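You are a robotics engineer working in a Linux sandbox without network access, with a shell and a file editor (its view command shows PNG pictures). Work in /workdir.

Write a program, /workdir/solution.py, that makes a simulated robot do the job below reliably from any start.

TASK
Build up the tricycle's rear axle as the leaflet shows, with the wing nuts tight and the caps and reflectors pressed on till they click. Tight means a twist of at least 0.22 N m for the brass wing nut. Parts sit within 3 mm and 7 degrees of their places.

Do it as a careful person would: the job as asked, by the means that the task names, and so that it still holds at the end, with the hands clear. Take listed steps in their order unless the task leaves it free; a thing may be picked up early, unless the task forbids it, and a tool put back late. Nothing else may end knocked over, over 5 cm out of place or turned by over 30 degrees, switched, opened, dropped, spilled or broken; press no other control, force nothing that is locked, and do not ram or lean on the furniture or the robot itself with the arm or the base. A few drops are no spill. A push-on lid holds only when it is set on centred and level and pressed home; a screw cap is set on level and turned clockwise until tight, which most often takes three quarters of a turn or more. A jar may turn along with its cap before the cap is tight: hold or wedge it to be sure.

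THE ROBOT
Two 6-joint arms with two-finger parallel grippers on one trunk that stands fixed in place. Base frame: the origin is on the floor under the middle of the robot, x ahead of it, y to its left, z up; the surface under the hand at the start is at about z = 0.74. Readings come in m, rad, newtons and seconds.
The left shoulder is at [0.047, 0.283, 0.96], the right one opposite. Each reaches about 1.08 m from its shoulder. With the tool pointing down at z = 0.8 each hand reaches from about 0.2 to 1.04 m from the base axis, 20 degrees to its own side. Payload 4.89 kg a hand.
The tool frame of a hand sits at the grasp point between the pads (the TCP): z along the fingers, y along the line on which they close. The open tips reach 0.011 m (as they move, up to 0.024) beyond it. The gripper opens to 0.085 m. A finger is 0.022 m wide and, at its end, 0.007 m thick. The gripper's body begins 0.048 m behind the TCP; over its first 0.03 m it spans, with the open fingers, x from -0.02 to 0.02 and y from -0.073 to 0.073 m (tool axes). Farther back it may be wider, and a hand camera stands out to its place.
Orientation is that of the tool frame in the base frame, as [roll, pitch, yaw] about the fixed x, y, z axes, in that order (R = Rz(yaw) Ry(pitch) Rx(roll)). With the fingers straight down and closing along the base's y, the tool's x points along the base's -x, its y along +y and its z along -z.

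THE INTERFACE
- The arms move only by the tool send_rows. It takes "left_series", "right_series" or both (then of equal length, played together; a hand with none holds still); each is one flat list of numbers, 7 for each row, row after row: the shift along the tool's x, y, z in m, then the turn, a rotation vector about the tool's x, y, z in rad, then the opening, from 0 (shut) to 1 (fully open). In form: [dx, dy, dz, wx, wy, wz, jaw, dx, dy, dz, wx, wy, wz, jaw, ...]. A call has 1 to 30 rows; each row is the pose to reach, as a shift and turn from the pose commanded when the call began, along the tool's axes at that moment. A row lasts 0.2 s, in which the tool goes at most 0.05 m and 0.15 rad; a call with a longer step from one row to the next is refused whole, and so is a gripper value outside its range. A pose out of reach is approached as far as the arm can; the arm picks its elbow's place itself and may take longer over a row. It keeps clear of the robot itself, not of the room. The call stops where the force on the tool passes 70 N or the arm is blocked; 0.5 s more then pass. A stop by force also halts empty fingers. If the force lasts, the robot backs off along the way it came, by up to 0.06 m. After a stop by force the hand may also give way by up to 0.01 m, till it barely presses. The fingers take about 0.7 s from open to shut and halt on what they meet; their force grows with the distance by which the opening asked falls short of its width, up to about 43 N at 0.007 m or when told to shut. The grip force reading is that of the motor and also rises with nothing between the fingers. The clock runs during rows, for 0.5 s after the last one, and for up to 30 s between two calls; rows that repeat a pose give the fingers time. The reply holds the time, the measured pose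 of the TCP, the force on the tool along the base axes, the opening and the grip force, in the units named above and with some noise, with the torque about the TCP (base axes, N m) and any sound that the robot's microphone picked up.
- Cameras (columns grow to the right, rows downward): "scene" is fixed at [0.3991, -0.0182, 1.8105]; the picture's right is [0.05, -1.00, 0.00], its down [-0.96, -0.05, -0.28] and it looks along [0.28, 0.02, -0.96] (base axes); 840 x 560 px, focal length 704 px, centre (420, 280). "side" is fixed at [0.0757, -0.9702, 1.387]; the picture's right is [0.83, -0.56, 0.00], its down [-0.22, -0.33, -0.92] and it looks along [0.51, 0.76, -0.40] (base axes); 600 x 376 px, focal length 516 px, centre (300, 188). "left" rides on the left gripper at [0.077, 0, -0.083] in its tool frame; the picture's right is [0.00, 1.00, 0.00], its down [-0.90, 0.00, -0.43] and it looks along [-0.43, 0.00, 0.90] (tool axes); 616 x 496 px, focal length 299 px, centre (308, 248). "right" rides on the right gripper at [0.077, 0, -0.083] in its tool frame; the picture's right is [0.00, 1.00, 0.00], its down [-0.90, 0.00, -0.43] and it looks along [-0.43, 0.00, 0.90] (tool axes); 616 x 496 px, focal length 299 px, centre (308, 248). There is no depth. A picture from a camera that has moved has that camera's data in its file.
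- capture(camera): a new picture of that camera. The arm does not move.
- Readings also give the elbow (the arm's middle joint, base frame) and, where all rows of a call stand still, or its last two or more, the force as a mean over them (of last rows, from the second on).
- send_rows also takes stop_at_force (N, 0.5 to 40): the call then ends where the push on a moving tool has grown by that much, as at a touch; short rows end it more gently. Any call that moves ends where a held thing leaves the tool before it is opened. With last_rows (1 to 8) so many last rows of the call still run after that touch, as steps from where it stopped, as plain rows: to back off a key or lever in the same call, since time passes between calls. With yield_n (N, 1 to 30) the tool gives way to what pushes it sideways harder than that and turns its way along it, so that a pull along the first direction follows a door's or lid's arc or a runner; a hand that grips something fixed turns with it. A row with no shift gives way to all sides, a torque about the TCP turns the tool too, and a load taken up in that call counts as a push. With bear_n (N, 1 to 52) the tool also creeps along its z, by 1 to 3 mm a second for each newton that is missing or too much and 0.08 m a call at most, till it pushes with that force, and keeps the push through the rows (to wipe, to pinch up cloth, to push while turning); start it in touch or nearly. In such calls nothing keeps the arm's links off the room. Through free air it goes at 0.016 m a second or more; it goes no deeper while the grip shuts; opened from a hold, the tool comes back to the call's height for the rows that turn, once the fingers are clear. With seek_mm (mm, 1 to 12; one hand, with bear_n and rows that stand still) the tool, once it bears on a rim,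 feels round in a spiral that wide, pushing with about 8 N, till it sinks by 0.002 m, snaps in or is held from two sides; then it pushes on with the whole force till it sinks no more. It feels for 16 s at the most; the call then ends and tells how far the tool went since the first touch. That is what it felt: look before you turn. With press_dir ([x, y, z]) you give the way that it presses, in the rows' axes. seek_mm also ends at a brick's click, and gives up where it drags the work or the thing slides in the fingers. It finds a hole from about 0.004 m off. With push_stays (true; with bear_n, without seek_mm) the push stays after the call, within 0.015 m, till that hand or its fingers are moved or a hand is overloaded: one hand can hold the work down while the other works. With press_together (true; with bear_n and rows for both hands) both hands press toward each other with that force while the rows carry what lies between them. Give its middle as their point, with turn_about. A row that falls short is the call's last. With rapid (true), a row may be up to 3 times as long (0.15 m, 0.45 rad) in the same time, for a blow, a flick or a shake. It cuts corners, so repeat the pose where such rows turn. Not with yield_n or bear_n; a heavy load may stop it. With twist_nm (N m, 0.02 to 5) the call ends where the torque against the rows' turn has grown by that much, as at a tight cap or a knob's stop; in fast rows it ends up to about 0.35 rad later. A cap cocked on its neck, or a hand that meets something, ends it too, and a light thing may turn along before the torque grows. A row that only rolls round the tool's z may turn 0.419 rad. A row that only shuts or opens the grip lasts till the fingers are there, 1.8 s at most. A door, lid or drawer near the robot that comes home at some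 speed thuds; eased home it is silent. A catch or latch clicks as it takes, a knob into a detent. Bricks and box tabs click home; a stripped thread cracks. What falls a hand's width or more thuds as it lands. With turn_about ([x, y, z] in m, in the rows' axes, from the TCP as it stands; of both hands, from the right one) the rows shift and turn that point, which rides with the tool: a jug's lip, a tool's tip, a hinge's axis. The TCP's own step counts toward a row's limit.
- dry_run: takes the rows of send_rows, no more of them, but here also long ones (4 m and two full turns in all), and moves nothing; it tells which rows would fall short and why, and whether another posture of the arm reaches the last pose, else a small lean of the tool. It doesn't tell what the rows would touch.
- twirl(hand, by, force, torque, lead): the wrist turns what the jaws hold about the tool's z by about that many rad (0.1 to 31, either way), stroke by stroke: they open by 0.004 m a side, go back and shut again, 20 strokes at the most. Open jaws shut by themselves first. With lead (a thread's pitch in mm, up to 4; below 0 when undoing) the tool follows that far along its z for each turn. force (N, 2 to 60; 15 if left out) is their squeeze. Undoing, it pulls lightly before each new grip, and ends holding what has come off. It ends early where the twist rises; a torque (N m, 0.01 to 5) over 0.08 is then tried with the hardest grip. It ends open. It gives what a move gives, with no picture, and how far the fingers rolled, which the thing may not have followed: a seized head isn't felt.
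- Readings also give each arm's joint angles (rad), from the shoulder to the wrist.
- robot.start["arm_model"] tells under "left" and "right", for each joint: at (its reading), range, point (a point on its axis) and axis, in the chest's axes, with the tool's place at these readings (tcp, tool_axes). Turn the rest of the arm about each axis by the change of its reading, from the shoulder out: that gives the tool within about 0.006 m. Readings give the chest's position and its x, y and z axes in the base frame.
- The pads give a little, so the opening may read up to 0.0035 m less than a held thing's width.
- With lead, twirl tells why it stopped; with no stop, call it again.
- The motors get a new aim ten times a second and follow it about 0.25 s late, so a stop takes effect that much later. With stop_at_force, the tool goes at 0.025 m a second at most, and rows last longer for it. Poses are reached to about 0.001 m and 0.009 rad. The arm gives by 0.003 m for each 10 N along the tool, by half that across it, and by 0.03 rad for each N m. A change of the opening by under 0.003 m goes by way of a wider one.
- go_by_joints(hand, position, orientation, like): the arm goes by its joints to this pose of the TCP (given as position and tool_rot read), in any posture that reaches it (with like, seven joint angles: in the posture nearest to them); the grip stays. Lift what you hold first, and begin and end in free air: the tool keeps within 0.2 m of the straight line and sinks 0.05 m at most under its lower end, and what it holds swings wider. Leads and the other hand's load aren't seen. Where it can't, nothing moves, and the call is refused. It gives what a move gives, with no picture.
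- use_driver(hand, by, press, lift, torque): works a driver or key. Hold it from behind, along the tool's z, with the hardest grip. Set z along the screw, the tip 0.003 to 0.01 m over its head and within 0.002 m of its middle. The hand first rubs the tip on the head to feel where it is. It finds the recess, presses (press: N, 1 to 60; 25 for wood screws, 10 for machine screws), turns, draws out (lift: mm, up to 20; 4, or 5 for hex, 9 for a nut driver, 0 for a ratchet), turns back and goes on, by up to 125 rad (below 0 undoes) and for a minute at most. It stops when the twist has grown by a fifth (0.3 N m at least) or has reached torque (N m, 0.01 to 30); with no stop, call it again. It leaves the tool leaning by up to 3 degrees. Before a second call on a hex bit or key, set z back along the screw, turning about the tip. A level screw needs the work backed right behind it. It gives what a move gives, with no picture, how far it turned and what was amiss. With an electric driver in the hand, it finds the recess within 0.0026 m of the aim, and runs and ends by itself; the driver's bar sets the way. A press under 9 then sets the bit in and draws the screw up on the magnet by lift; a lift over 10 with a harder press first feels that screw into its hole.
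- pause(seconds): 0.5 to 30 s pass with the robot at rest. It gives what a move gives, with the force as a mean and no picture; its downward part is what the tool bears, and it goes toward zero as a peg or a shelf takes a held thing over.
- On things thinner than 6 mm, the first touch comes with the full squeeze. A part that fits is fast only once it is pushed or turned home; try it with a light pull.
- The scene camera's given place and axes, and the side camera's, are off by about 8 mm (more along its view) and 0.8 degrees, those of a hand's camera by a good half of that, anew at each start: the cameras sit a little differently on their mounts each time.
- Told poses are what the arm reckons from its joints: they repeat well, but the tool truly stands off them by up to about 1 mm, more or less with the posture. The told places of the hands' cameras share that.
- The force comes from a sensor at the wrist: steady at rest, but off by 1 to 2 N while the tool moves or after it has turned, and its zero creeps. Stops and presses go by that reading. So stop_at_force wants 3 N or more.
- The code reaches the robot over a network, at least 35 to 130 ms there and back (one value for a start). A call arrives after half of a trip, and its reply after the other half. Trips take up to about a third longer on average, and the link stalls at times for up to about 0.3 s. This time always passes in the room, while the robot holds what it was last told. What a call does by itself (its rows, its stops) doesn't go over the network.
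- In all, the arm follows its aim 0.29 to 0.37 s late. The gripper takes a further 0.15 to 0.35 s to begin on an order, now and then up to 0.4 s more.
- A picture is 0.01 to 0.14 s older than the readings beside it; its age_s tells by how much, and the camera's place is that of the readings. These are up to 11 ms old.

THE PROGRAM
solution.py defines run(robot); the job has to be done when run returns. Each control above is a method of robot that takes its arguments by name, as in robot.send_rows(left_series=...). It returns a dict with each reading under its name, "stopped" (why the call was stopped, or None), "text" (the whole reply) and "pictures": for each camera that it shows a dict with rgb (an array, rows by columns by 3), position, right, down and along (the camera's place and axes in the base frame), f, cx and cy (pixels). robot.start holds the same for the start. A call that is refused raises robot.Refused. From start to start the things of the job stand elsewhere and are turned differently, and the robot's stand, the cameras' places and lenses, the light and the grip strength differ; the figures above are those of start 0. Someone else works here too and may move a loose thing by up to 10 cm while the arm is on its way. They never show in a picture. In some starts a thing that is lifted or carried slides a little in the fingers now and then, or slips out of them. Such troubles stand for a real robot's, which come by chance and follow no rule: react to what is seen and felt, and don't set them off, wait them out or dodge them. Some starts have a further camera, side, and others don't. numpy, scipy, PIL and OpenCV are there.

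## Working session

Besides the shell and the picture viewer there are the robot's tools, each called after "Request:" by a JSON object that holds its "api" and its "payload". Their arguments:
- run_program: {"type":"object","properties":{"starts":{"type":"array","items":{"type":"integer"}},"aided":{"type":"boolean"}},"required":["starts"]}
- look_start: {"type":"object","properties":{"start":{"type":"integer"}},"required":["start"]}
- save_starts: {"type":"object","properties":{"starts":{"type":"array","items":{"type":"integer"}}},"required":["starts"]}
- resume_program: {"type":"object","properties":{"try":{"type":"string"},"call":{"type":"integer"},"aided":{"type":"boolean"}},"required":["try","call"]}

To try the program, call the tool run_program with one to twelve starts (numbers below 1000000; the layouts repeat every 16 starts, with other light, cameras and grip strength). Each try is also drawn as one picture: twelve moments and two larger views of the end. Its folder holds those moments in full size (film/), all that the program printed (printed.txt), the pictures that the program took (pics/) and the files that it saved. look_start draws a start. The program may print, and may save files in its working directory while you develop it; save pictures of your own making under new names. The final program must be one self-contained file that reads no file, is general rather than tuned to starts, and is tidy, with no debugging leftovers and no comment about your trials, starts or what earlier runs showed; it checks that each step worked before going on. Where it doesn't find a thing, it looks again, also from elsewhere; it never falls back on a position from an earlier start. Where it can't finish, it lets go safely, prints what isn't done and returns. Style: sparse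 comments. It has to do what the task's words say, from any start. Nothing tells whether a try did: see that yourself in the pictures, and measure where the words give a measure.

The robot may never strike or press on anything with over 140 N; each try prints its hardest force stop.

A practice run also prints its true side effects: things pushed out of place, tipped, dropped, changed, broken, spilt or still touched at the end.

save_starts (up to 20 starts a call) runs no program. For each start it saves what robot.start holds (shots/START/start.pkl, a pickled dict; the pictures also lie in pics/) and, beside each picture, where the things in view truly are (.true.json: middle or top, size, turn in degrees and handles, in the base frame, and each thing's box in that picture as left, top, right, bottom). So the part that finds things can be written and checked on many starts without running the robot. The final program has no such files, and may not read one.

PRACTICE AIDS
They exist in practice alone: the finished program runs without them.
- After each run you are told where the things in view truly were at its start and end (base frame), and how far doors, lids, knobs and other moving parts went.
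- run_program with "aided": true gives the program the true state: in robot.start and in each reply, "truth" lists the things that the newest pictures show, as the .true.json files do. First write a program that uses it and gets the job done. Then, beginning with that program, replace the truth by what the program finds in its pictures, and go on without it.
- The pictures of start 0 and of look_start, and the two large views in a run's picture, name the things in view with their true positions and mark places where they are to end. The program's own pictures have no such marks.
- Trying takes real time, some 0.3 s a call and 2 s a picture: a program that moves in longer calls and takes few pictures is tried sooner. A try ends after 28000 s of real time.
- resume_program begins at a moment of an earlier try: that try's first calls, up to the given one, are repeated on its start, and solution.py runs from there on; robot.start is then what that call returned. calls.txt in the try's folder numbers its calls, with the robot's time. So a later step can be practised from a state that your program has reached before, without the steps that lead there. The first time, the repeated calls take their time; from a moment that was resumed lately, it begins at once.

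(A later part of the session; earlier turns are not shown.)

```bash
cd /workdir && cat src/30_vision.py src/40_fit.py
```

```text
# ---------------------------------------------------------------- seeing

WOOD = np.array([1.0, 0.74, 0.46], np.float32)


def ramp(value, zero, one):
    return np.clip((value - zero) / (one - zero), 0, 1)


class View:
    """A picture, with its camera's pose in the bench frame."""

    def __init__(self, picture, frame=np.zeros(4), seat=np.zeros(6), gain=1.0):
        self.raw = picture['rgb'].astype(np.float32)
        axes = np.array([picture['right'], picture['down'], picture['along']]).T
        self.told = np.array(picture['position']), Rotation.from_matrix(axes).as_matrix()
        self.f = picture['f']
        self.centre = np.array([picture['cx'], picture['cy']]) - 0.5
        self.size = np.array(self.raw.shape[1::-1])
        self.clear = np.ones(self.raw.shape[:2], np.float32)
        self.place(frame, seat)
        self.balance(gain)

    def place(self, frame, seat):
        """frame: the bench's x, y, z and yaw in the base frame; seat: the camera's shift and turn."""
        o, R = self.told
        back = exp(-Z * frame[3])
        self.o, self.R = back @ (o + R @ seat[:3] - frame[:3]), back @ R @ exp(seat[3:])

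    def balance(self, gain):
        r, g, b = np.moveaxis(cv2.GaussianBlur(self.raw, (0, 0), 0.6) * gain, 2, 0)
        self.light, self.green, self.blue = r, (g + 3) / (r + 3), (b + 3) / (g + 3)

    def wood_gain(self):
        """Colour gains that give the bench top its usual hue."""
        top = lattice(np.arange(-0.2, 0.08, 0.01), np.arange(-0.46, 0.42, 0.01), (0,))
        rgb = self.sample(self.raw, top)
        wood = np.median(rgb[(rgb[:, 0] > 60) & (rgb[:, 1] > 1.2 * rgb[:, 2])], 0)
        return WOOD * wood[0] / wood

    def project(self, points):
        c = (points - self.o) @ self.R
        return c[..., :2] / np.maximum(c[..., 2:], 1e-3) * self.f + self.centre

    def shows(self, uv, border=0):
        return ((uv >= border) & (uv <= self.size - 1 - border)).all(-1)

    def sample(self, image, points):
        uv = np.round(self.project(points)).astype(int)
        inside = self.shows(uv)
        uv[~inside] = 0
        values = image[uv[..., 1], uv[..., 0]]
        values[~inside] = 0
        return values

    def rays(self, uv):
        return ((uv - self.centre) / self.f) @ self.R[:, :2].T + self.R[:, 2]

    def on_level(self, uv, z):
        ray = self.rays(uv)
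        return self.o + ray * (z - self.o[2]) / min(ray[2], -1e-3)

    def cover(self, points):
        outline = cv2.convexHull(np.clip(self.project(points), -5000, 5000).round().astype(np.int32))
        cv2.fillConvexPoly(self.clear, outline, 0)


def find_bench(views):
    """Rough frame of the bench, from the colours of the big parts, and how well they agree."""
    marks = [
        (lambda v: (v.green < 0.5) & (v.blue > 0.6) & (v.light > 50),
         lattice((-45, -20, 15, 40), range(-77, 78, 22), (118,))),
        (lambda v: v.green > 0.55,
         np.vstack([lattice((-45, -20, 15, 40), (-100, 100), (118,)),
                    lattice((-70, 58), range(-77, 78, 22), (110,))])),
        (lambda v: (v.green > 0.8) & (v.blue > 0.8) & (v.light < 100),
         np.vstack([lattice((-160, -120), (260, 300, 350, 390), (27,)),
                    lattice((20, 50, 80), (-350, 350), (146,))])),
        (lambda v: (v.green < 0.6) & (v.blue < 0.45),
         lattice((-158,), (-388, -380, -372, -278, -270, -262), (28,)))]
    maps = [[cv2.GaussianBlur(test(v).astype(np.float32), (0, 0), 3) for v in views] for test, _ in marks]

    def best(xs, ys, yaws):
        origins, found = lattice(xs, ys, (0.74,)), []
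        for yaw in yaws:
            score = 0
            for (_, points), images in zip(marks, maps):
                points = origins[:, None] + points / 1000 @ exp(Z * yaw).T
                seen = np.array([v.sample(image, points) for v, image in zip(views, images)])
                score += (seen.max(0) + seen.mean(0)).mean(1) / (2 * len(marks))
            found.append((np.r_[origins[score.argmax()], yaw], score.max()))
        return max(found, key=lambda f: f[1])

    (x, y, _, yaw), _ = best(np.arange(0.55, 1.1, 0.012), np.arange(-0.35, 0.45, 0.012), np.arange(-0.4, 0.41, 0.05))
    fine = np.arange(-0.015, 0.0151, 0.003)
    return best(x + fine, y + fine, yaw + 3 * fine)


def find_screws(view):
    """Centres of the small grey spots that lie on wood."""
    grey = view.green * view.blue
    labels, _ = ndimage.label(grey > 0.78)
    spots = []
    for i, (rows, cols) in enumerate(ndimage.find_objects(labels), 1):
        corner = np.array([cols.start, rows.start]) - 5
        if not view.shows(np.array([corner, [cols.stop + 5, rows.stop + 5]])).all():
            continue
        patch = np.s_[rows.start - 5:rows.stop + 5, cols.start - 5:cols.stop + 5]
        spot = labels[patch] == i
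        if not 7 <= spot.sum() <= 500:
            continue
        inner = ndimage.binary_dilation(spot, iterations=2)
        around = grey[patch][ndimage.binary_dilation(inner, iterations=2) & ~inner]
        weight = ramp(grey[patch], min(np.median(around) + 0.1, 0.75), 0.95) * inner
        if around.max() < 0.76 and around.min() > 0.3:
            spots.append(corner + ndimage.center_of_mass(weight)[::-1])
    return np.reshape(spots, (-1, 2))


def fit_screws(views, spots, frame, seat):
    """Bench frame and camera seat that put the screws on the spots; also the hits in each view."""
    def place(v):
        for view in views:
            view.place(v[:4], v[4:])

    def offsets():
        return [(k, j, uv, (view.on_level(uv, screw[2]) - screw)[:2])
                for k, view in enumerate(views) for uv in spots[k] for j, screw in enumerate(SCREWS)]

    def misfit(v):
        place(v)
        return np.r_[np.ravel([views[k].project(SCREWS[j]) - uv for k, j, uv, _ in hits]),
                     (v[2] - 0.74) / 0.02, v[4:7] / 0.02, v[7:] / 0.04]

    v = np.r_[frame, seat]
    place(v)
    shifts = np.array([d for *_, d in offsets() if norm(d) < 0.035] + [np.zeros(2)])
    votes = np.exp(-(norm(shifts[:, None] - shifts, axis=2) / 0.007) ** 2).sum(1)
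    v[:3] += exp(Z * v[3]) @ np.r_[shifts[votes.argmax()], 0]
    for radius, scale in ((0.016, 3.0), (0.006, 1.0), (0.003, 0.5)):
        place(v)
        hits = [hit for hit in offsets() if norm(hit[3]) < radius]
        v = least_squares(misfit, v, loss='soft_l1', f_scale=scale, x_scale=1e-3).x
    errors = norm(misfit(v)[:-7].reshape(-1, 2), axis=1)
    return v[:4], v[4:], np.bincount([h[0] for h, e in zip(hits, errors) if e < 1.5], minlength=len(views))


def colour_map(view, colour):
    """How much each pixel has this colour, and how far that can be told."""
    light, green, blue = view.light, view.green, view.blue
    if colour == 'brass':
        seen = ramp(green - blue, 0.17, 0.31) * ramp(green, 0.45, 0.55)
        glare = ramp(light, 170, 210) * ramp(green, 0.86, 0.92)
        return seen, np.maximum(seen, view.clear * (1 - glare))
    if colour == 'orange':
        seen = ramp(green, 0.64, 0.54) * ramp(blue, 0.58, 0.42)
        return seen, np.maximum(seen, view.clear)
    if colour == 'cream':
        seen = ramp(green, 0.8, 0.9) * ramp(light, 35, 55) * ramp(blue, 0.6, 0.68)
    elif colour == 'steel':
        seen = ramp(green * blue, 0.55, 0.72) * ramp(green, 0.65, 0.78)
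    else:
        seen = ramp(green * blue, 0.55, 0.72) * ramp(green, 0.65, 0.78) * ramp(light, 110, 70)
    if colour == 'wheel':
        seen = np.maximum(seen, ramp(blue - green, 0.05, 0.2))
    return seen * view.clear, view.clear


def outside(uv, corners):
    """Distance in pixels from the convex hull of the corners, below zero within it."""
    hull = corners[cv2.convexHull(corners.astype(np.float32), returnPoints=False)[:, 0]]
    normals = (np.roll(hull, -1, 0) - hull)[:, ::-1] * [1, -1]
    normals /= norm(normals, axis=1, keepdims=True) + 1e-12
    return (normals @ uv.T - (normals * hull).sum(1, keepdims=True)).max(0)


class Patch:
    """The pixels of a view round the spot where a part is thought to be."""

    def __init__(self, view, shape, middle, boxes):
        self.view, self.shape = view, shape
        depth = max((middle - view.o) @ view.R[:, 2], 0.05)
        self.scale = view.f / depth
        radius = (shape.radius + 0.013) * self.scale
        self.step = int(radius / 30) + 1
        steps = np.arange(-radius, radius, self.step)
        grid = lattice(steps, steps)
        self.uv = np.round(grid[norm(grid, axis=1) < radius] + view.project(middle))
        points = view.o + view.rays(self.uv) * depth
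        self.seen, sure = [view.sample(cv2.GaussianBlur(image, (0, 0), 0.35 * self.step), points)
                           for image in colour_map(view, shape.colour)]
        standing = [b for b in boxes if b[1, 2] > middle[2] - 0.004]
        self.weight = sure * ~hidden(view.o, points, standing)

    def outline(self, pose):
        d = np.min([outside(self.uv, self.view.project(pose(piece))) for piece in self.shape.pieces], 0)
        if self.shape.bore:
            d = np.maximum(d, -np.max([outside(self.uv, self.view.project(pose(rim))) for rim in self.shape.bore], 0))
        return d

    def misfit(self, pose, blur):
        model = 0.5 - 0.5 * np.tanh(self.outline(pose) / (blur * (0.6 + 0.4 * self.step)))
        return self.weight * (model - self.seen) * (self.step / self.scale / self.shape.radius)

    def overlap(self, pose):
        d = self.outline(pose)
        model, near = self.weight * (d < 0), self.weight * (d < 0.005 * self.scale)
        return np.array([2 * model @ self.seen, model.sum() + near @ self.seen, 0.3 * (d < 0).sum()]) / len(d)


def agreement(patches, pose):
    """From 0 to 1: how well the part in this pose covers its colour in the pictures."""
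    shared, both, least = sum(patch.overlap(pose) for patch in patches)
    return shared / max(both, least, 1e-9)


def refine(patches, pose, shifts=np.eye(3), turns=np.eye(3), blurs=(2.5, 1), stiffness=0.05):
    """The best pose that these shifts and turns lead to, and its remaining misfit."""
    shape = patches[0].shape
    middle, shifts, turns = pose(shape.middle), np.reshape(shifts, (-1, 3)), np.reshape(turns, (-1, 3))

    def moved(v):
        R = exp(v[len(shifts):] @ turns)
        return Pose(middle + shape.radius * v[:len(shifts)] @ shifts + R @ (pose.p - middle), R @ pose.R)

    def misfit(v, blur):
        return np.concatenate([patch.misfit(moved(v), blur) for patch in patches] + [stiffness * v])

    v = np.zeros(len(shifts) + len(turns))
    for blur in blurs:
        best = least_squares(misfit, v, args=(blur,), x_scale=0.2, xtol=1e-2, ftol=1e-3, max_nfev=15)
        v = best.x
    return moved(v), best.cost


def centre_of(patches, guess):
    """Where the rays through the colour's centre in each patch meet."""
    A, b = np.diag([0.001, 0.001, 0.1]), np.zeros(3)
    for patch in patches:
        mass = patch.seen ** 2 * patch.weight
        if mass.sum() > 3:
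            ray = unit(patch.view.rays(mass @ patch.uv / mass.sum()))
            across = np.eye(3) - np.outer(ray, ray)
            A, b = A + across, b + across @ (patch.view.o - guess)
    return guess + np.linalg.solve(A, b)


def find_pose(views, shape, middle, boxes):
    """Pose of a part that lies somehow near this spot, and its agreement with the views."""
    for _ in range(2):
        middle = centre_of([Patch(view, shape, middle, boxes) for view in views], middle)
    patches = [Patch(view, shape, middle, boxes) for view in views]
    trials = []
    for tilt in (0, 45, 90, 120, 180):
        turns = [turn(Z, yaw) @ turn(X, tilt) for yaw in range(0, 360, 20)]
        poses = [Pose(middle - R @ shape.middle, R) for R in turns]
        costs = np.array([sum(norm(patch.misfit(pose, 3)) ** 2 for patch in patches) for pose in poses])
        dips = [k for k in costs.argsort() if costs[k] <= min(costs[k - 1], costs[k - len(costs) + 1])]
        trials += [refine(patches, poses[k]) for k in dips[:2 if tilt % 180 else 1]]
    pose, cost = min(trials, key=lambda trial: trial[1])
    up = Z * np.sign(pose.z[2])
    if angle(pose.z, up) < 20:
        R = exp(swing(pose.z, up)) @ pose.R
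        level, level_cost = refine(patches, Pose(pose(shape.middle) - R @ shape.middle, R), turns=Z, blurs=(1,))
        pose = level if level_cost < 1.3 * cost else pose
    return pose, agreement(patches, pose)


def likely_spots(views, shape, boxes):
    """Places on the bench and the fixtures where the views show the part's colour, best first."""
    xs, ys = np.arange(-0.224, 0.29, 0.004), np.arange(-0.66, 0.43, 0.004)
    bench, maps, found = lattice(xs, ys, (0,)), [colour_map(view, shape.colour) for view in views], []
    grown = np.array(boxes) + [mm(-3, -3, -3), mm(3, 3, 1)]
    for level in (0.012, 0.128):
        points = bench + level * Z
        rests = distance(points - 0.014 * Z, FIXTURES) < 0
        total, weight = np.zeros((2, len(points)))
        for view, (seen, sure) in zip(views, maps):
            share = view.sample(sure, points[rests]) * ~hidden(view.o, points[rests], grown)
            share /= norm(points[rests] - view.o, axis=1) ** 2
            total[rests] += share * view.sample(cv2.blur(seen ** 2, (3, 3)), points[rests])
            weight[rests] += share
        total, weight = [cv2.GaussianBlur(a.reshape(len(xs), -1), (0, 0), shape.radius / 0.016) for a in (total, weight)]
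        score = total / (weight + 3)
        peaks = ((score == ndimage.maximum_filter(score, 11)) & (score > 0.12)).ravel()
        found += zip(score.ravel()[peaks], points[peaks])
    return sorted(found, key=lambda f: -f[0])
```

```bash
cd /workdir && cat src/50_hand.py src/60_plan.py
```

```text
# ---------------------------------------------------------------- one arm

CAMERA = mm(77, 0, -83)
UPPER_ARM, FOREARM, WRIST_ASIDE, WRIST_AHEAD, HAND_LENGTH = 0.425, 0.392, 0.134, 0.1, 0.242
ROLL_LIMIT = np.radians(168)
GIVE = mm(0.15, 0.15, 0.3)


class Hand:
    """pose is the tool's pose as read, aim the pose that it was last told to take."""

    def __init__(self, robot, name, side, frame, obstacles):
        self.robot, self.name, self.side, self.obstacles = robot, name, side, obstacles
        self.seat, self.gain = np.zeros(6), 1.0
        self.load, self.held_gap = None, 0.0
        self.heard = ''
        self.reply = robot.start
        self.set_frame(frame)
        self.opening = min(self.gap, OPEN)

    def set_frame(self, frame):
        start = self.robot.start
        self.frame, self.to_bench = frame, ~Pose(frame[:3], exp(Z * frame[3]))
        self.shoulder = self.to_bench(np.add(start['chest position'], start['arm_model'][self.name]['point'][0]))
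        self.read(self.reply)
        self.aim, self.free_moves = self.pose, 1

    def read(self, reply):
        def reading(key):
            return np.array(reply[f'{self.name}_{key}'])

        self.reply, self.stopped = reply, reply['stopped']
        self.pose = self.to_bench @ Pose(reading('position'), Rotation.from_euler('xyz', reading('tool_rot')).as_matrix())
        self.force = self.to_bench.R @ reading('contact_force')
        self.torque = self.to_bench.R @ reading('wrist_torque')
        self.gap = float(reading('finger_gap'))
        self.heard += ' '.join(line for line in reply['text'].split('\n') if line.startswith('heard'))

    def look(self):
        view = View(self.robot.capture(camera=self.name)['pictures'][self.name], self.frame, self.seat, self.gain)
        for points in (PAD, np.vstack([PAD[PAD[:, 2] < -0.012], KNUCKLE])):
            for finger in np.split(self.pose(fingers(points, self.gap)), 2):
                view.cover(finger)
        return view

    # -- what the arm can do

    def wrist(self, p, pointing):
        """The wrist's centre, the normal of the arm's plane and the axis of the middle wrist joint."""
        centre = p - HAND_LENGTH * pointing
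        x, y, _ = centre - self.shoulder
        heading = np.arctan2(y, x) + self.side * np.arcsin(min(1, WRIST_ASIDE / np.hypot(x, y)))
        inward = self.side * np.array([np.sin(heading), -np.cos(heading), 0])
        return centre, inward, -self.side * unit(cross(pointing, inward))

    def roll(self, pose):
        ahead = self.wrist(pose.p, pose.z)[2] @ pose.R
        return np.arctan2(ahead[1], -ahead[0])

    def spare_reach(self, pose):
        """How much farther the arm could stretch; below zero if it cannot take this pose."""
        centre, inward, ahead = self.wrist(pose.p, pose.z)
        stretch = norm(centre - WRIST_AHEAD * ahead - WRIST_ASIDE * inward - self.shoulder)
        if stretch < 0.25 or abs(inward @ pose.z) > 0.95 or ahead @ pose.R[:, 0] > -np.cos(ROLL_LIMIT):
            return -1.0
        return UPPER_ARM + FOREARM - 0.0008 - stretch

    def clearance(self, places, R, gap, boxes, load=None):
        """Least room round the hand, the wrist and the load, for each place of the TCP."""
        places = np.atleast_2d(places)
        centre, inward, ahead = self.wrist(places[0], R[:, 2])
        root = centre - WRIST_AHEAD * ahead - WRIST_ASIDE * inward
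        links = np.vstack([centre + np.outer([0, -0.05, -0.11], ahead), root + np.outer([0.07, -0.01], inward),
                           root + np.outer([0.07, 0.14], unit(self.shoulder - root))])
        groups = [(fingers(PAD, gap), 0), (fingers(KNUCKLE, gap), 0.002), (BODY, 0.005), ((links - places[0]) @ R, 0.06)]
        if load is not None:
            groups.append((load, 0))
        return np.min([distance(np.vstack(places[:, None] + points @ R.T), boxes).reshape(len(places), -1).min(1) - margin
                       for points, margin in groups], 0)

    def within_reach(self, pose):
        """The pose, drawn in toward the shoulder as far as need be."""
        inward = unit((self.shoulder - pose.p) * [1, 1, 0])
        steps = (pose.shifted(inward * d) for d in np.arange(0, 0.3, 0.003))
        return next((step for step in steps if self.spare_reach(step) > 0), pose)

    def leg(self, start, end):
        """Poses along a straight line, a row apart, with the wrist rolling the way it is free to."""
        lean = [swing(-Z, start.z), swing(-Z, end.z)]
        roll = [self.roll(start), self.roll(end)]

        def pose(t):
            p = start.p + t * (end.p - start.p)
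            z = exp(lean[0] + t * (lean[1] - lean[0])) @ -Z
            x = exp(z * (roll[0] + t * (roll[1] - roll[0]))) @ -self.wrist(p, z)[2]
            return Pose(p, np.c_[x, cross(z, x), z])

        ts = np.linspace(0, 1, 25)
        coarse = [pose(t) for t in ts]
        steps = [max(norm(b.p - a.p) / 0.045, norm(log(a.R.T @ b.R)) / 0.13, 1e-6) for a, b in zip(coarse, coarse[1:])]
        along = np.r_[0, np.cumsum(steps)]
        return [pose(t) for t in np.interp(np.linspace(0, along[-1], int(along[-1]) + 2)[1:], along, ts)]

    def route(self, goal, gap):
        """The lowest way up, across and down that keeps clear of everything."""
        boxes, ends = np.array(self.obstacles()), [self.aim, goal]

        def passable(start, end, need):
            leg = self.leg(start, end)
            if all(self.spare_reach(b) > -0.001
                   and self.clearance(np.linspace(b.p, a.p, 4)[:3], b.R, gap, boxes, self.load).min() > need
                   for a, b in zip([start] + leg, leg)):
                return leg + leg[-1:]

        def raised(pose, height, back):
            shift = unit((self.shoulder - pose.p) * [1, 1, 0]) * back + Z * max(0, height - pose.p[2])
            return self.within_reach(pose.shifted(shift)) if shift.any() else pose

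        needs = [min(0.015, self.clearance(*pose, gap, boxes, self.load)[0] - 0.002) for pose in ends]
        for back, height in itertools.product((0, 0.05, 0.12, 0.2), (0, 0.1, 0.13, 0.16, 0.19, 0.22, 0.25, 0.3, 0.36)):
            a, b = [raised(pose, height, back) for pose in ends]
            poses = []
            for start, end, need in ((ends[0], a, needs[0]), (a, b, 0.015), (b, ends[1], needs[1])):
                leg = [] if start is end else passable(start, end, need)
                if leg is None:
                    break
                poses += leg
            else:
                return poses
        raise Retry(f'the {self.name} hand has no clear way')

    # -- moving

    def play(self, poses, openings=None, **options):
        rows = list(zip(poses, openings or [self.opening] * len(poses)))
        while rows:
            batch, rows, start = rows[:30], rows[30:], self.aim
            series = [np.r_[(~start)(pose.p), log(start.R.T @ pose.R), np.clip(opening / OPEN, 0, 1)]
                      for pose, opening in batch]
            self.read(self.robot.send_rows(**{f'{self.name}_series': np.ravel(series).tolist()}, **options))
            self.aim, self.opening = batch[-1]
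            self.follow_aim(start, options)
            if self.load is not None and self.gap < self.held_gap - 0.0025:
                raise Retry(f'the part has slipped in the {self.name} hand')
            if self.stopped and not options:
                raise Retry(f'the {self.name} hand was stopped: {self.stopped}')
            if self.stopped:
                break

    def follow_aim(self, start, options):
        """Keeps aim in step with the robot's own, which a stop or a press changes."""
        way, miss = self.aim.p - start.p, ~self.aim @ self.pose
        if 'bear_n' in options:
            pressed = np.array(options['press_dir'])
            depth = max(0, -self.force @ self.aim.R @ pressed) * GIVE[2]
            self.aim, self.free_moves = Pose(self.pose(pressed * depth), self.aim.R), 0
        elif self.stopped and 'stop_at_force' in options and norm(log(miss.R)) < 0.03:
            self.aim = Pose(start.p + unit(way) * (unit(way) @ (self.pose.p - start.p)), self.aim.R)
            self.free_moves = min(self.free_moves, 2)
        elif self.stopped or not options and way.any() and (norm(miss.p) > 0.003 or norm(log(miss.R)) > 0.03):
            self.aim, self.free_moves = self.pose, 1
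        elif not options and way.any():
            self.free_moves = min(self.free_moves + 1, 6)
            self.aim = self.aim @ Pose(miss.p / self.free_moves, exp(log(miss.R) / max(self.free_moves, 3)))

    def travel(self, goal, opening=None):
        opening = self.opening if opening is None else opening
        poses = self.route(self.within_reach(goal), opening or self.gap)
        self.play(poses, [opening] * len(poses))

    def line(self, goal, step):
        shift, spin = goal.p - self.aim.p, log(self.aim.R.T @ goal.R)
        n = int(max(norm(shift) / step, norm(spin) / 0.13)) + 1
        return [Pose(self.aim.p + shift * k / n, self.aim.R @ exp(spin * k / n)) for k in range(1, n + 1)]

    def move(self, goal, step=0.02):
        self.play(self.line(goal, step) + [goal])

    def shift(self, way, step=0.02):
        self.move(self.aim.shifted(way), step)

    def push(self, way, step, force):
        """Shifts the tool until it meets this force; tells whether it did."""
        self.play(self.line(self.aim.shifted(way), step), stop_at_force=force)
        return bool(self.stopped)

    def press(self, direction, force, poses=None, **options):
        """Bears on in this direction, then lets up; gives the pose reached."""
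        self.play(poses or [self.aim] * 10, bear_n=force, press_dir=(direction @ self.aim.R).tolist(), **options)
        reached = self.pose
        self.play(self.line(Pose(reached.p - direction * force * 3e-5, self.aim.R), 0.005))
        return reached

    def set_opening(self, opening):
        self.play([self.aim] * 2, [opening] * 2)

    def park(self):
        spot = Pose(mm(-260, self.side * 490, 280), tool(-self.side * 60, 10))
        if norm(self.pose.p - spot.p) > 0.02:
            self.travel(spot)

    # -- looking

    def viewpoints(self, target, nearest, boxes):
        """Poses from which the camera sees the target, with the way from the target to the camera."""
        found, sight = [], unit(np.array([-0.3, 0, 1]))
        around = target + lattice((-0.012, 0.012), (-0.012, 0.012), (0.004,))
        for yaw, tilt in itertools.product(range(-150, 181, 30), (-15, 0, 15, 30, 45, 60)):
            R = tool(yaw, tilt)
            for away in nearest + np.array([0, 0.05, 0.12, 0.2]):
                pose = Pose(target - R @ (CAMERA + sight * away), R)
                if self.spare_reach(pose) > 0.005 and self.clearance(*pose, OPEN, boxes)[0] > 0.025:
                    covered = hidden(pose(CAMERA), around, boxes).mean()
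                    found.append((pose, pose(CAMERA) - target, 200 * away + 100 * covered + 0.2 * abs(tilt)))
                    break
        return found

    def calibrate(self):
        s, views, spots = self.side, [], []
        stations = [((-110, 300), 0, 25, 0.27), ((-110, 260), 85, 15, 0.23), ((-130, 260), 0, -25, 0.22),
                    ((-60, 150), -45, 25, 0.25), ((-130, 220), -95, 15, 0.2),
                    ((-130, 290), 40, 0, 0.2), ((-130, 290), -50, -15, 0.2), ((-140, 240), 0, 35, 0.2)]
        for (x, y), yaw, tilt, away in stations:
            R = tool(s * yaw, tilt)
            pose = Pose(mm(x, s * y, 10) - R @ (CAMERA + np.array([-0.43, 0, 0.9]) * away), R)
            for _ in range(20):
                if self.spare_reach(pose) < 0.01:
                    pose = pose.shifted(-0.015 * X)
                elif self.clearance(*pose, OPEN, self.obstacles())[0] < 0.03:
                    pose = pose.shifted(0.015 * Z)
            self.travel(pose, OPEN)
            view = self.look()
            if not views:
                self.gain = view.wood_gain()
                view.balance(self.gain)
            views.append(view)
            spots.append(find_screws(view))
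            if len(views) >= 5:
                frame, seat, hits = fit_screws(views, spots, self.frame, self.seat)
                if (hits >= 3).sum() >= 5:
                    self.seat = seat
                    self.set_frame(frame)
                    return views
        raise GiveUp(f'the {self.name} camera does not find the screws of the fixtures')


# ---------------------------------------------------------------- choosing a hand and a grip

SLACK = 0.009
STAND_OFF = 0.035
LIFT = 0.03
FIRST_TURN = 180

# grip is the tool's pose in the part's frame; start and end are poses of the part
Plan = namedtuple('Plan', 'cost hand grip width start end')


def grip_costs(hand, grip, poses, way, boxes):
    """Cost of each place of the grip with the part in each pose, free to move along the way."""
    costs, gap = np.full((len(poses), len(grip.places)), np.inf), grip.width + SLACK
    for k, pose in enumerate(poses):
        R, places = pose.R @ grip.R, pose(grip.places)
        tilt = angle(R[:, 2], -Z)
        if tilt > 91:
            continue
        path = places.mean(0) + np.array([way, 0.6 * way, -STAND_OFF * R[:, 2], -0.6 * STAND_OFF * R[:, 2]])
        if min(hand.spare_reach(Pose(p, R)) for p in path) < -0.008 or hand.clearance(path, R, gap, boxes).min() < 0:
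            continue
        spare = np.array([hand.spare_reach(Pose(p, R)) for p in places])
        room = np.minimum(*[hand.clearance(places, R, g, boxes) for g in (gap, grip.width + 0.002)])
        fine = (spare > 0.001) & (room > 0.0003)
        costs[k, fine] = (tilt / 50) ** 2 + 3 * np.exp(-room[fine] / 0.0015) + np.exp(-spare[fine] / 0.02)
    return costs


def plan_move(hands, shape, start, ends, way, boxes, grips=None, screwed=False):
    """The best way to take a part from start to one of the ends, which it reaches against the way."""
    boxes, best = np.array(boxes), None
    starts = [start.spun(a) for a in shape.spins]
    if shape.reversible:
        starts += [pose @ Pose(np.zeros(3), DOWN) for pose in starts]
    turned = np.arccos(np.clip([[(np.sum(a.R * b.R) - 1) / 2 for b in ends] for a in starts], -1, 1))
    turned = 0.3 * turned + 1.5 * (turned > 0.1) * (shape is not NUT)
    for hand, grip in sorted(itertools.product(hands, grips or shape.grips), key=lambda c: c[1].costs.min()):
        base = grip.costs + max(0, 0.3 - 3 * hand.side * (start.p[1] + ends[0].p[1]))
        if best and base.min() + turned.min() > best.cost:
            continue
        taking = grip_costs(hand, grip, starts, LIFT * Z, boxes)
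        if np.isinf(taking).all():
            continue
        leaving = grip_costs(hand, grip, ends, way, boxes)
        if screwed:
            leaving = np.max([np.roll(leaving, k, 0) for k in range(FIRST_TURN * len(ends) // 360 + 1)], 0)
        costs = base + taking[:, None] + leaving + turned[..., None]
        i, j, k = np.unravel_index(costs.argmin(), costs.shape)
        if costs[i, j, k] < (best.cost if best else np.inf):
            best = Plan(costs[i, j, k], hand, Pose(grip.places[k], grip.R), grip.width, starts[i], ends[j])
    return best


def plan_fit(hands, part, start, boxes):
    shape, home = part.shape, part.home
    if shape is not NUT:
        return plan_move(hands, shape, start, [home.spun(a) for a in shape.spins], home.z * (part.run + 0.008), boxes)
    if angle(start.z, Z) < 1:
        ends = [home.shifted(part.run * Z).spun(a) for a in range(0, 360, 15)]
        grips = [grip for grip in shape.grips if grip.width < 0.02 and grip.R[2, 2] < -0.95]
        plan = plan_move(hands, shape, start, ends, 0.008 * Z, boxes, grips, screwed=True)
        return plan and plan._replace(end=plan.end.shifted(-part.run * Z))


def plan_regrip(hands, part, boxes, spots):
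    """A move to a free spot: set up for the next grip, or else with its top toward the robot."""
    shape, start, plans = part.shape, part.pose, []
    turned_round = turn(Z, 180 - np.degrees(np.arctan2(start.z[1], start.z[0]))) @ start.R
    choices = [(0, [turn(Z, a) @ part.home.R for a in range(0, 360, 30)])]
    if angle(start.z, part.home.z) > 1:
        choices.append((4 + 20 * (norm(spots - start.p, axis=1).min() < 0.03), [turned_round]))
    for spot, (detour, turns) in itertools.product(spots, choices):
        if distance(spot, [b for b in boxes if b[1, 2] > spot[2] + 0.002])[0] > shape.radius + 0.012:
            ends = [Pose(spot - Z * (shape.points @ R[2]).min(), R) for R in turns]
            plan = plan_move(hands, shape, start, ends, LIFT * Z, boxes)
            if plan:
                plans.append((plan.cost + 3 * norm(spot - start.p) + detour, detour, plan))
    for _, detour, plan in sorted(plans, key=lambda entry: entry[0]):
        if detour or plan_fit(hands, part, plan.end, boxes):
            return plan
```

```bash
cd /workdir && cat src/70_job.py dev/rec.py dev/lib.py dev/sh.py
```

```text
# ---------------------------------------------------------------- the job

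BENCH_SPOTS = lattice((-30, 35), (-252, 252), (0,)) / 1000
TREAD_SPOT = mm(-8, 0, 124)
TIGHT = 0.3


class Job:
    def __init__(self, robot):
        self.robot, self.parts, self.hands, self.held = robot, leaflet(), [], None

    def obstacles(self, without=None):
        return FIXTURES + [b for part in self.parts if part.pose and part not in (without, self.held)
                           for b in part.shape.boxes(part.pose)]

    def use(self, hand):
        for other in self.hands:
            if other is not hand:
                other.park()
        return hand

    def run(self):
        frame, _ = find_bench([View(self.robot.start['pictures'][name]) for name in ('scene', 'left', 'right')])
        self.hands = [Hand(self.robot, name, side, frame, self.obstacles) for name, side in (('left', 1), ('right', -1))]
        self.hands[0].calibrate()
        self.use(self.hands[1]).calibrate()
        first_wheel = next(part for part in self.parts if part.shape is WHEEL)
        for part in self.parts:
            if part is first_wheel:
                self.free_nuts()
            self.mount(part)
        for hand in self.hands:
            hand.park()

    # -- finding loose parts

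    def inspect(self, part, spot):
        boxes, views, ways = self.obstacles(), [], []
        choices = [(hand, hand.viewpoints(spot, 0.15 + 1.3 * part.shape.radius, boxes)) for hand in self.hands]
        hand, options = max(choices, key=lambda choice: len(choice[1]) + 100 * choice[0].side * spot[1])
        self.use(hand)
        for _ in range(min(3, len(options))):
            pose, way, _ = min(options, key=lambda option: option[2] + 12 * norm(log(hand.pose.R.T @ option[0].R))
                               + 150 * sum(np.exp(-angle(option[1], other) / 20) for other in ways))
            hand.travel(pose, OPEN)
            ways.append(way)
            views.append(hand.look())
        pose, agrees = find_pose(views, part.shape, spot, boxes)
        note('inspect', part.name, spot * 1e3, pose.p * 1e3, angle(pose.z, Z), agrees)
        sunk = distance(pose(part.shape.points), boxes).min()
        if agrees > 0.75 and abs(sunk) < 0.005:
            part.pose = pose.shifted(-Z * sunk)

    def find(self, part):
        last, part.pose = part.pose, None
        areas = [mm(x, y, 10) for x, y in ((-110, -200), (-90, -400), (140, -300), (-160, 0), (20, -170),
                                           (-110, 200), (20, 170), (120, 300), (100, -500))]
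        for area in ([last.p * [1, 1, 0] + 0.01 * Z] if last else []) + areas:
            hand = self.use(self.hands[int(area[1] < 0.05)])
            options = hand.viewpoints(area, 0.3, self.obstacles())
            hand.travel(min(options, key=lambda option: option[2] + 12 * norm(log(hand.pose.R.T @ option[0].R)))[0], OPEN)
            spots = likely_spots([hand.look()], part.shape, self.obstacles())
            note('spots', [(round(a, 2), p * 1e3) for a, p in spots[:4]])
            for score, spot in spots[:3]:
                if score > 0.3:
                    self.inspect(part, spot)
                    if part.pose:
                        return
        raise GiveUp(f'the {part.name} is nowhere to be seen')

    def free_nuts(self):
        """Moves a wing nut that would be out of reach behind the wheels."""
        built = [b + [[-0.008], [0.008]] for part in self.parts if part.home.z[1] for b in part.shape.boxes(part.home)]
        nuts = [part for part in self.parts if part.shape is NUT]
        for nut in nuts:
            self.find(nut)
        for nut in sorted(nuts, key=lambda nut: nut.pose.p[0]):
            for _ in range(4):
                later = plan_fit(self.hands, nut, nut.pose, self.obstacles(nut) + built)
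                if later and later.cost < 4.5 or norm(BENCH_SPOTS - nut.pose.p, axis=1).min() < 0.03:
                    break
                plan = plan_regrip(self.hands, nut, self.obstacles(nut), BENCH_SPOTS)
                if not plan:
                    note('cannot free', nut.name)
                    break
                try:
                    self.set_down(nut, self.pick(nut, plan))
                except Retry as trouble:
                    print(f'{nut.name}: {trouble}')
                    self.recover(nut)
                self.find(nut)

    # -- handling

    def mount(self, part):
        for _ in range(7):
            try:
                boxes = self.obstacles(part)
                plan = plan_fit(self.hands, part, part.pose, boxes)
                if plan:
                    self.fit(part, self.pick(part, plan))
                    part.done = True
                    return
                plan = plan_regrip(self.hands, part, boxes, np.vstack([BENCH_SPOTS, TREAD_SPOT]))
                if not plan:
                    raise GiveUp(f'the {part.name} lies where the fingers cannot get at it')
                self.set_down(part, self.pick(part, plan))
            except Retry as trouble:
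                print(f'{part.name}: {trouble}')
                self.recover(part)
            self.find(part)
        raise GiveUp(f'the {part.name} does not go on')

    def recover(self, part):
        for hand in self.hands:
            hand.load = None
        self.held = None

    def sight(self, hand, part, pose, shifts=(X, Y), turns=()):
        """Where a new picture shows the part near this pose, and how well."""
        patches = [Patch(hand.look(), part.shape, pose(part.shape.middle), self.obstacles(part))]
        seen, _ = refine(patches, pose, shifts, turns)
        agrees = agreement(patches, seen)
        note('sight', part.name, (seen.p - pose.p) * 1e3, np.degrees(log(seen.R @ pose.R.T)), round(agrees, 2))
        return seen, agrees

    def pick(self, part, plan):
        note('plan', part.name, plan)
        hand, start = self.use(plan.hand), plan.start
        goal = start @ plan.grip
        hand.travel(goal.shifted(-STAND_OFF * goal.z), plan.width + SLACK)
        seen, agrees = self.sight(hand, part, start, turns=Z)
        if part.pose is not part.store:
            if agrees < 0.6 or norm(seen.p - start.p) > 0.004:
                raise Retry('it is not where it was')
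            start = seen
            goal = start @ plan.grip
            hand.move(hand.within_reach(goal.shifted(-0.8 * STAND_OFF * goal.z)))
        if hand.push(goal.p - hand.aim.p, 0.003, 5):
            hand.shift(-0.001 * goal.z)
            if norm(hand.aim.p - goal.p) > 0.0035:
                hand.shift(-STAND_OFF * goal.z)
                raise Retry('a finger has met something')
        hand.set_opening(0)
        note('gripped', (hand.pose.p - goal.p) * 1e3, hand.gap, hand.force)
        if not -0.004 < hand.gap - plan.width < 0.002:
            self.let_go(hand, plan)
            raise Retry('the fingers have missed it')
        in_hand = ~hand.pose @ start
        grip = ~Pose(in_hand.p * [1, 0, 1], plan.grip.R.T)
        self.held, hand.load, hand.held_gap = part, (~grip)(np.vstack(part.shape.cells)), hand.gap
        hand.move(hand.within_reach(hand.aim.shifted(LIFT * Z)), 0.005)
        return plan._replace(grip=grip)

    def let_go(self, hand, plan):
        self.held = hand.load = None
        hand.set_opening(max(plan.width, hand.gap) + SLACK)
        hand.move(hand.within_reach(hand.aim.shifted(-STAND_OFF * hand.aim.z)), 0.01)

    def set_down(self, part, plan):
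        hand = plan.hand
        hand.travel((plan.end @ plan.grip).shifted(0.018 * Z))
        hand.push(-0.021 * Z, 0.0015, 4)
        part.pose = hand.pose @ ~plan.grip
        note('set down', part.pose.p * 1e3, bool(hand.stopped))
        self.let_go(hand, plan)

    def fit(self, part, plan):
        hand, out = plan.hand, part.home.z

        def short(pose=None):
            return ((pose or hand.pose).p - goal.p) @ out

        goal = plan.end @ plan.grip
        hand.travel(goal.shifted(out * (part.run + 0.014)))
        self.sight(hand, part, hand.pose @ ~plan.grip, shifts=hand.pose.z, turns=hand.pose.R[:, 1])
        hand.move(goal.shifted(out * (part.run + 0.005)))
        hand.heard = ''
        if hand.push(-out * 0.01, 0.001, 4) and part.shape not in (NUT, REFLECTOR):
            note('rim', (hand.pose.p - goal.p) * 1e3)
            hand.press(-out, 8, seek_mm=4)
            note('sought', (hand.pose.p - goal.p) * 1e3)
        if part.shape is NUT:
            self.start_thread(part, plan)
        elif part.shape is not REFLECTOR and short() > 0.001:
            hand.push(-out * (short() + 0.003), 0.004, 5)
        note('pushed', (hand.pose.p - goal.p) * 1e3, hand.force, hand.heard)
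        if part.shape in (CAP, REFLECTOR):
            hand.press(-out, 15 if part.shape is CAP else 30)
            note('pressed', (hand.pose.p - goal.p) * 1e3, hand.force, hand.heard)
        if part.shape is not NUT and abs(short()) > 0.003:
            raise GiveUp(f'the {part.name} does not go home')
        part.pose = plan.end
        self.let_go(hand, plan)
        if part.shape is NUT:
            self.tighten(hand, part)
        self.sight(hand, part, part.pose)

    def start_thread(self, part, plan):
        hand = plan.hand
        nut = hand.aim @ ~plan.grip
        note('on stud', (hand.pose @ ~plan.grip).p * 1e3)
        hand.press(-Z, 5, [nut.spun(-a) @ plan.grip for a in np.linspace(0, FIRST_TURN, 25)[1:]])
        note('turned', (hand.pose @ ~plan.grip).p * 1e3, hand.force)
        caught = hand.push(0.004 * Z, 0.0005, 3)
        note('pull', caught, (hand.pose @ ~plan.grip).p * 1e3)
        if not caught:
            raise GiveUp(f'the {part.name} does not catch the thread')

    def tighten(self, hand, part):
        """The half-open fingers drive the wings like a fork, half a turn at a stroke."""
        wide, fork, lag = 0.052, 0.021, 36
        wings = np.degrees(np.arctan2(part.pose.R[1, 0], part.pose.R[0, 0]))
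        above = part.home.p + 0.031 * Z

        def at(yaw):
            return Pose(above, tool(yaw, 0))

        def stroke(start, end, step):
            return [at(yaw) for yaw in np.linspace(start, end, int(abs(end - start) / step) + 2)[1:]]

        def first(yaw):
            return min((yaw, yaw + 180), key=lambda a: abs(hand.roll(at(a - 110))))

        start = first(wings)
        hand.travel(at(start).shifted(0.03 * Z), wide)
        hand.move(at(start), 0.01)
        for k in range(18):
            hand.set_opening(fork)
            hand.play(stroke(start, start - 180 - lag, 20 if k < 8 else 8), twist_nm=0.08)
            note('stroke', k, hand.torque, hand.force, hand.gap, (hand.pose.p - above) * 1e3, hand.stopped)
            if hand.stopped:
                break
            poses = [hand.aim] + stroke(start - 180 - lag, start, 23)
            hand.play(poses, [wide] * len(poses))
        for _ in range(20):
            hand.play([hand.aim.spun(2)])
            note('tight', hand.torque[2], hand.heard)
            if hand.torque[2] > TIGHT:
                break
        part.pose = Pose(part.home.p, turn(Z, lag) @ hand.pose.R @ DOWN)
        hand.play([hand.aim.spun(-18), hand.aim.spun(-lag)])
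        hand.move(hand.within_reach(hand.aim.shifted(STAND_OFF * Z)), 0.01)


def run(robot):
    job = Job(robot)
    try:
        job.run()
    except (GiveUp, Retry, robot.Refused) as trouble:
        print(f'Stopped: {trouble}.')
    undone = [part.name for part in job.parts if not part.done]
    print(f"Not done: {', '.join(undone)}." if undone else 'The rear axle is built up.')

import pickle, time, json, inspect, sys
np.set_printoptions(precision=1, suppress=True, linewidth=200)
_look, _shots, _jobs, _log = Hand.look, [], [], open('log.txt', 'w')
def _say(pl):
    a, b = pl.start @ pl.grip, pl.end @ pl.grip
    return f"{pl.cost:.1f} {pl.hand.name} w{pl.width*1e3:.0f} off {(~pl.grip).p*1e3} tilt {angle(a.z,-Z):.0f}>{angle(b.z,-Z):.0f} turn {np.degrees(norm(log(a.R.T@b.R))):.0f} to {pl.end.p*1e3}"
def note(*a):
    t = max([h.reply['t'] for h in _jobs[0].hands] + [0])
    _log.write(f'{t:6.1f} ' + ' '.join(_say(x) if isinstance(x, Plan) else f'{x:.4g}' if isinstance(x, (float, np.floating)) else str(x)[:200] for x in a) + '\n'); _log.flush()
_print = print
def print(*a):
    _print(*a); note('PRINT', *a)
_init = Job.__init__
def _job_init(self, robot):
    _init(self, robot); _jobs.append(self)
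    cap = robot.capture
    class R:
        def __getattr__(s, k): return getattr(robot, k)
        def capture(s, **kw):
            r = cap(**kw); self.truth = r.get('truth'); return r
    self.robot = R()
Job.__init__ = _job_init
def _saving_look(self, *a, **k):
    v = _look(self, *a, **k)
    f = sys._getframe(1); who = []; part = pose = None
    while f and len(who) < 4:
        who.append(f.f_code.co_name)
        if part is None: part = f.f_locals.get('part')
        if pose is None and f.f_code.co_name == 'sight': pose = tuple(f.f_locals['pose'])
        f = f.f_back
    job = _jobs[0]
    _shots.append(dict(n=len(_shots), hand=self.name, who=who, part=job.parts.index(part) if part in job.parts else None, expect=pose, p=self.pose.p, R=self.pose.R, gap=self.gap, frame=self.frame, seat=self.seat, gain=self.gain,
                       poses=[q.pose and tuple(q.pose) for q in job.parts], truth=job.truth, t=self.reply['t'], tag=''))
    pickle.dump(_shots, open('shots.pkl', 'wb'))
    return v
Hand.look = _saving_look
_cal = Hand.calibrate
def _calibrate(self):
    r = _cal(self); note('frame', self.name, self.frame * 1e3, self.seat * 1e3); return r
Hand.calibrate = _calibrate
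import glob, pickle, json, time, sys, os
for _f in sorted(glob.glob('/workdir/src/*.py')): exec(compile(open(_f).read(), _f, 'exec'))
np.set_printoptions(precision=2, suppress=True, linewidth=170)
def trueO(s):
    for t in json.load(open(f'/workdir/shots/{s%16}/pics/000_scene.true.json'))['things']:
        if 'reflector' in t['name']: return np.array([t['centre'][0]+.158,t['centre'][1]+.27,.74])
def show(T,cols,f='/workdir/v/a.png'):
    T=T+[T[0]*0]*(-len(T)%cols)
    cv2.imwrite(f,np.vstack([np.hstack(T[i:i+cols]) for i in range(0,len(T),cols)])[...,::-1])
def load_run(d):
    shots = pickle.load(open(d + '/shots.pkl', 'rb'))
    files = [f for f in sorted(glob.glob(d + '/pics/*.png')) if not os.path.basename(f).startswith('000') and ('left' in f or 'right' in f)]
    assert len(files) == len(shots), (len(files), len(shots))
    for s, f in zip(shots, files): s['file'] = f
    return shots
def picture(f):
    j = json.load(open(f[:-4] + '.json')); j['rgb'] = cv2.imread(f)[..., ::-1]
    return j
def view_of(s, frame=None, seat=None):
    return View(picture(s['file']), s['frame'] if frame is None else frame, s['seat'] if seat is None else seat, s['gain'])
SECOND = [(-204,-14),(-30,-228),(-15,-420),(-130,-150),(-59,-130),(-78,-166),(-40,-267),(175,-259),(-12,-180),(-185,-427),(-215,-380),(-197,-451),(26,-430),(-76,-185),(-94,-146),(-41,-220)]
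FIRST = [(21,-188),(19,-155),(178,-261),(-81,-145),(-214,-304),(54,-209),(-97,-214),(-178,-434),(-70,-428),(-151,-231),(154,-280),(18,-425),(-111,-442),(-48,-126),(-63,-198),(-143,-327)]
def crop(im,uv,r,out=200,interp=cv2.INTER_LINEAR):
    s=out/(2*r); return cv2.warpAffine(np.ascontiguousarray(im),np.array([[s,0,-(uv[0]-r)*s],[0,s,-(uv[1]-r)*s]]),(out,out),flags=interp)
_view_of=view_of
def view_of(s,frame=None,seat=None):
    v=_view_of(s,frame,seat); P=Pose(s['p'],s['R'])
    if frame is not None:
        P=~Pose(frame[:3],exp(Z*frame[3]))@Pose(s['frame'][:3],exp(Z*s['frame'][3]))@P
    for pts in (PAD,np.vstack([PAD[PAD[:,2]<-0.012],KNUCKLE])):
        for f in np.split(P(fingers(pts,s['gap'])),2): v.cover(f)
    return v
def overlay(v,shape,P,out=200,mask=False,grow=1.4):
    c=P(shape.middle); uv=v.project(c); r=grow*shape.radius*v.f/norm(c-v.o)
    im=v.raw
    if mask:
        a,b=colour_map(v,shape.colour); im=np.dstack([a,a,1-b])*255
    t=crop(im.astype(np.uint8),uv,r,out)
    for piece in shape.pieces:
        h=cv2.convexHull((((v.project(P(piece))-uv+r)*out/(2*r))*16).astype(np.int32)); cv2.polylines(t,[h],True,(0,255,255) if not mask else (255,0,0),1,cv2.LINE_AA,4)
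    return t
class Fake:
    def __init__(s,k): s.start=pickle.load(open(f'/workdir/shots/{k%16}/start.pkl','rb'))
def fake_hands(k,obst,O=None):
    r=Fake(k); return [Hand(r,n,s,np.r_[trueO(k) if O is None else O,0],obst) for n,s in (('left',1),('right',-1))]
def say(pl):
    if not pl: return 'NONE'
    a,b=pl.start@pl.grip,pl.end@pl.grip
    return f"{pl.cost:.1f} {pl.hand.name} w{pl.width*1e3:.0f} slant {np.degrees(np.arctan2(-pl.grip.R[2,0],-pl.grip.R[2,2])):.0f} off {(~pl.grip).p*1e3} z {a.z} {b.z if angle(a.z,b.z)>1 else ''} turn {np.degrees(norm(log(a.R.T@b.R))):.0f} spare {pl.hand.spare_reach(a)*1e3:.0f} {pl.hand.spare_reach(b)*1e3:.0f}"
exec(open('/workdir/dev/lib.py').read())
# sh.py RUN scale t1 t2 ... : pictures nearest these times
S=load_run('runs/'+sys.argv[1]); k=float(sys.argv[2]); T=[]
for t in map(float,sys.argv[3:]):
    s=min(S,key=lambda s:abs(s['t']-t)); im=cv2.resize(np.ascontiguousarray(picture(s['file'])['rgb']),None,fx=k,fy=k,interpolation=cv2.INTER_AREA); cv2.putText(im,f"{s['t']}",(2,12),0,.4,(255,255,0)); T.append(im)
show(T,min(len(T),int(1600/(616*k))))
```

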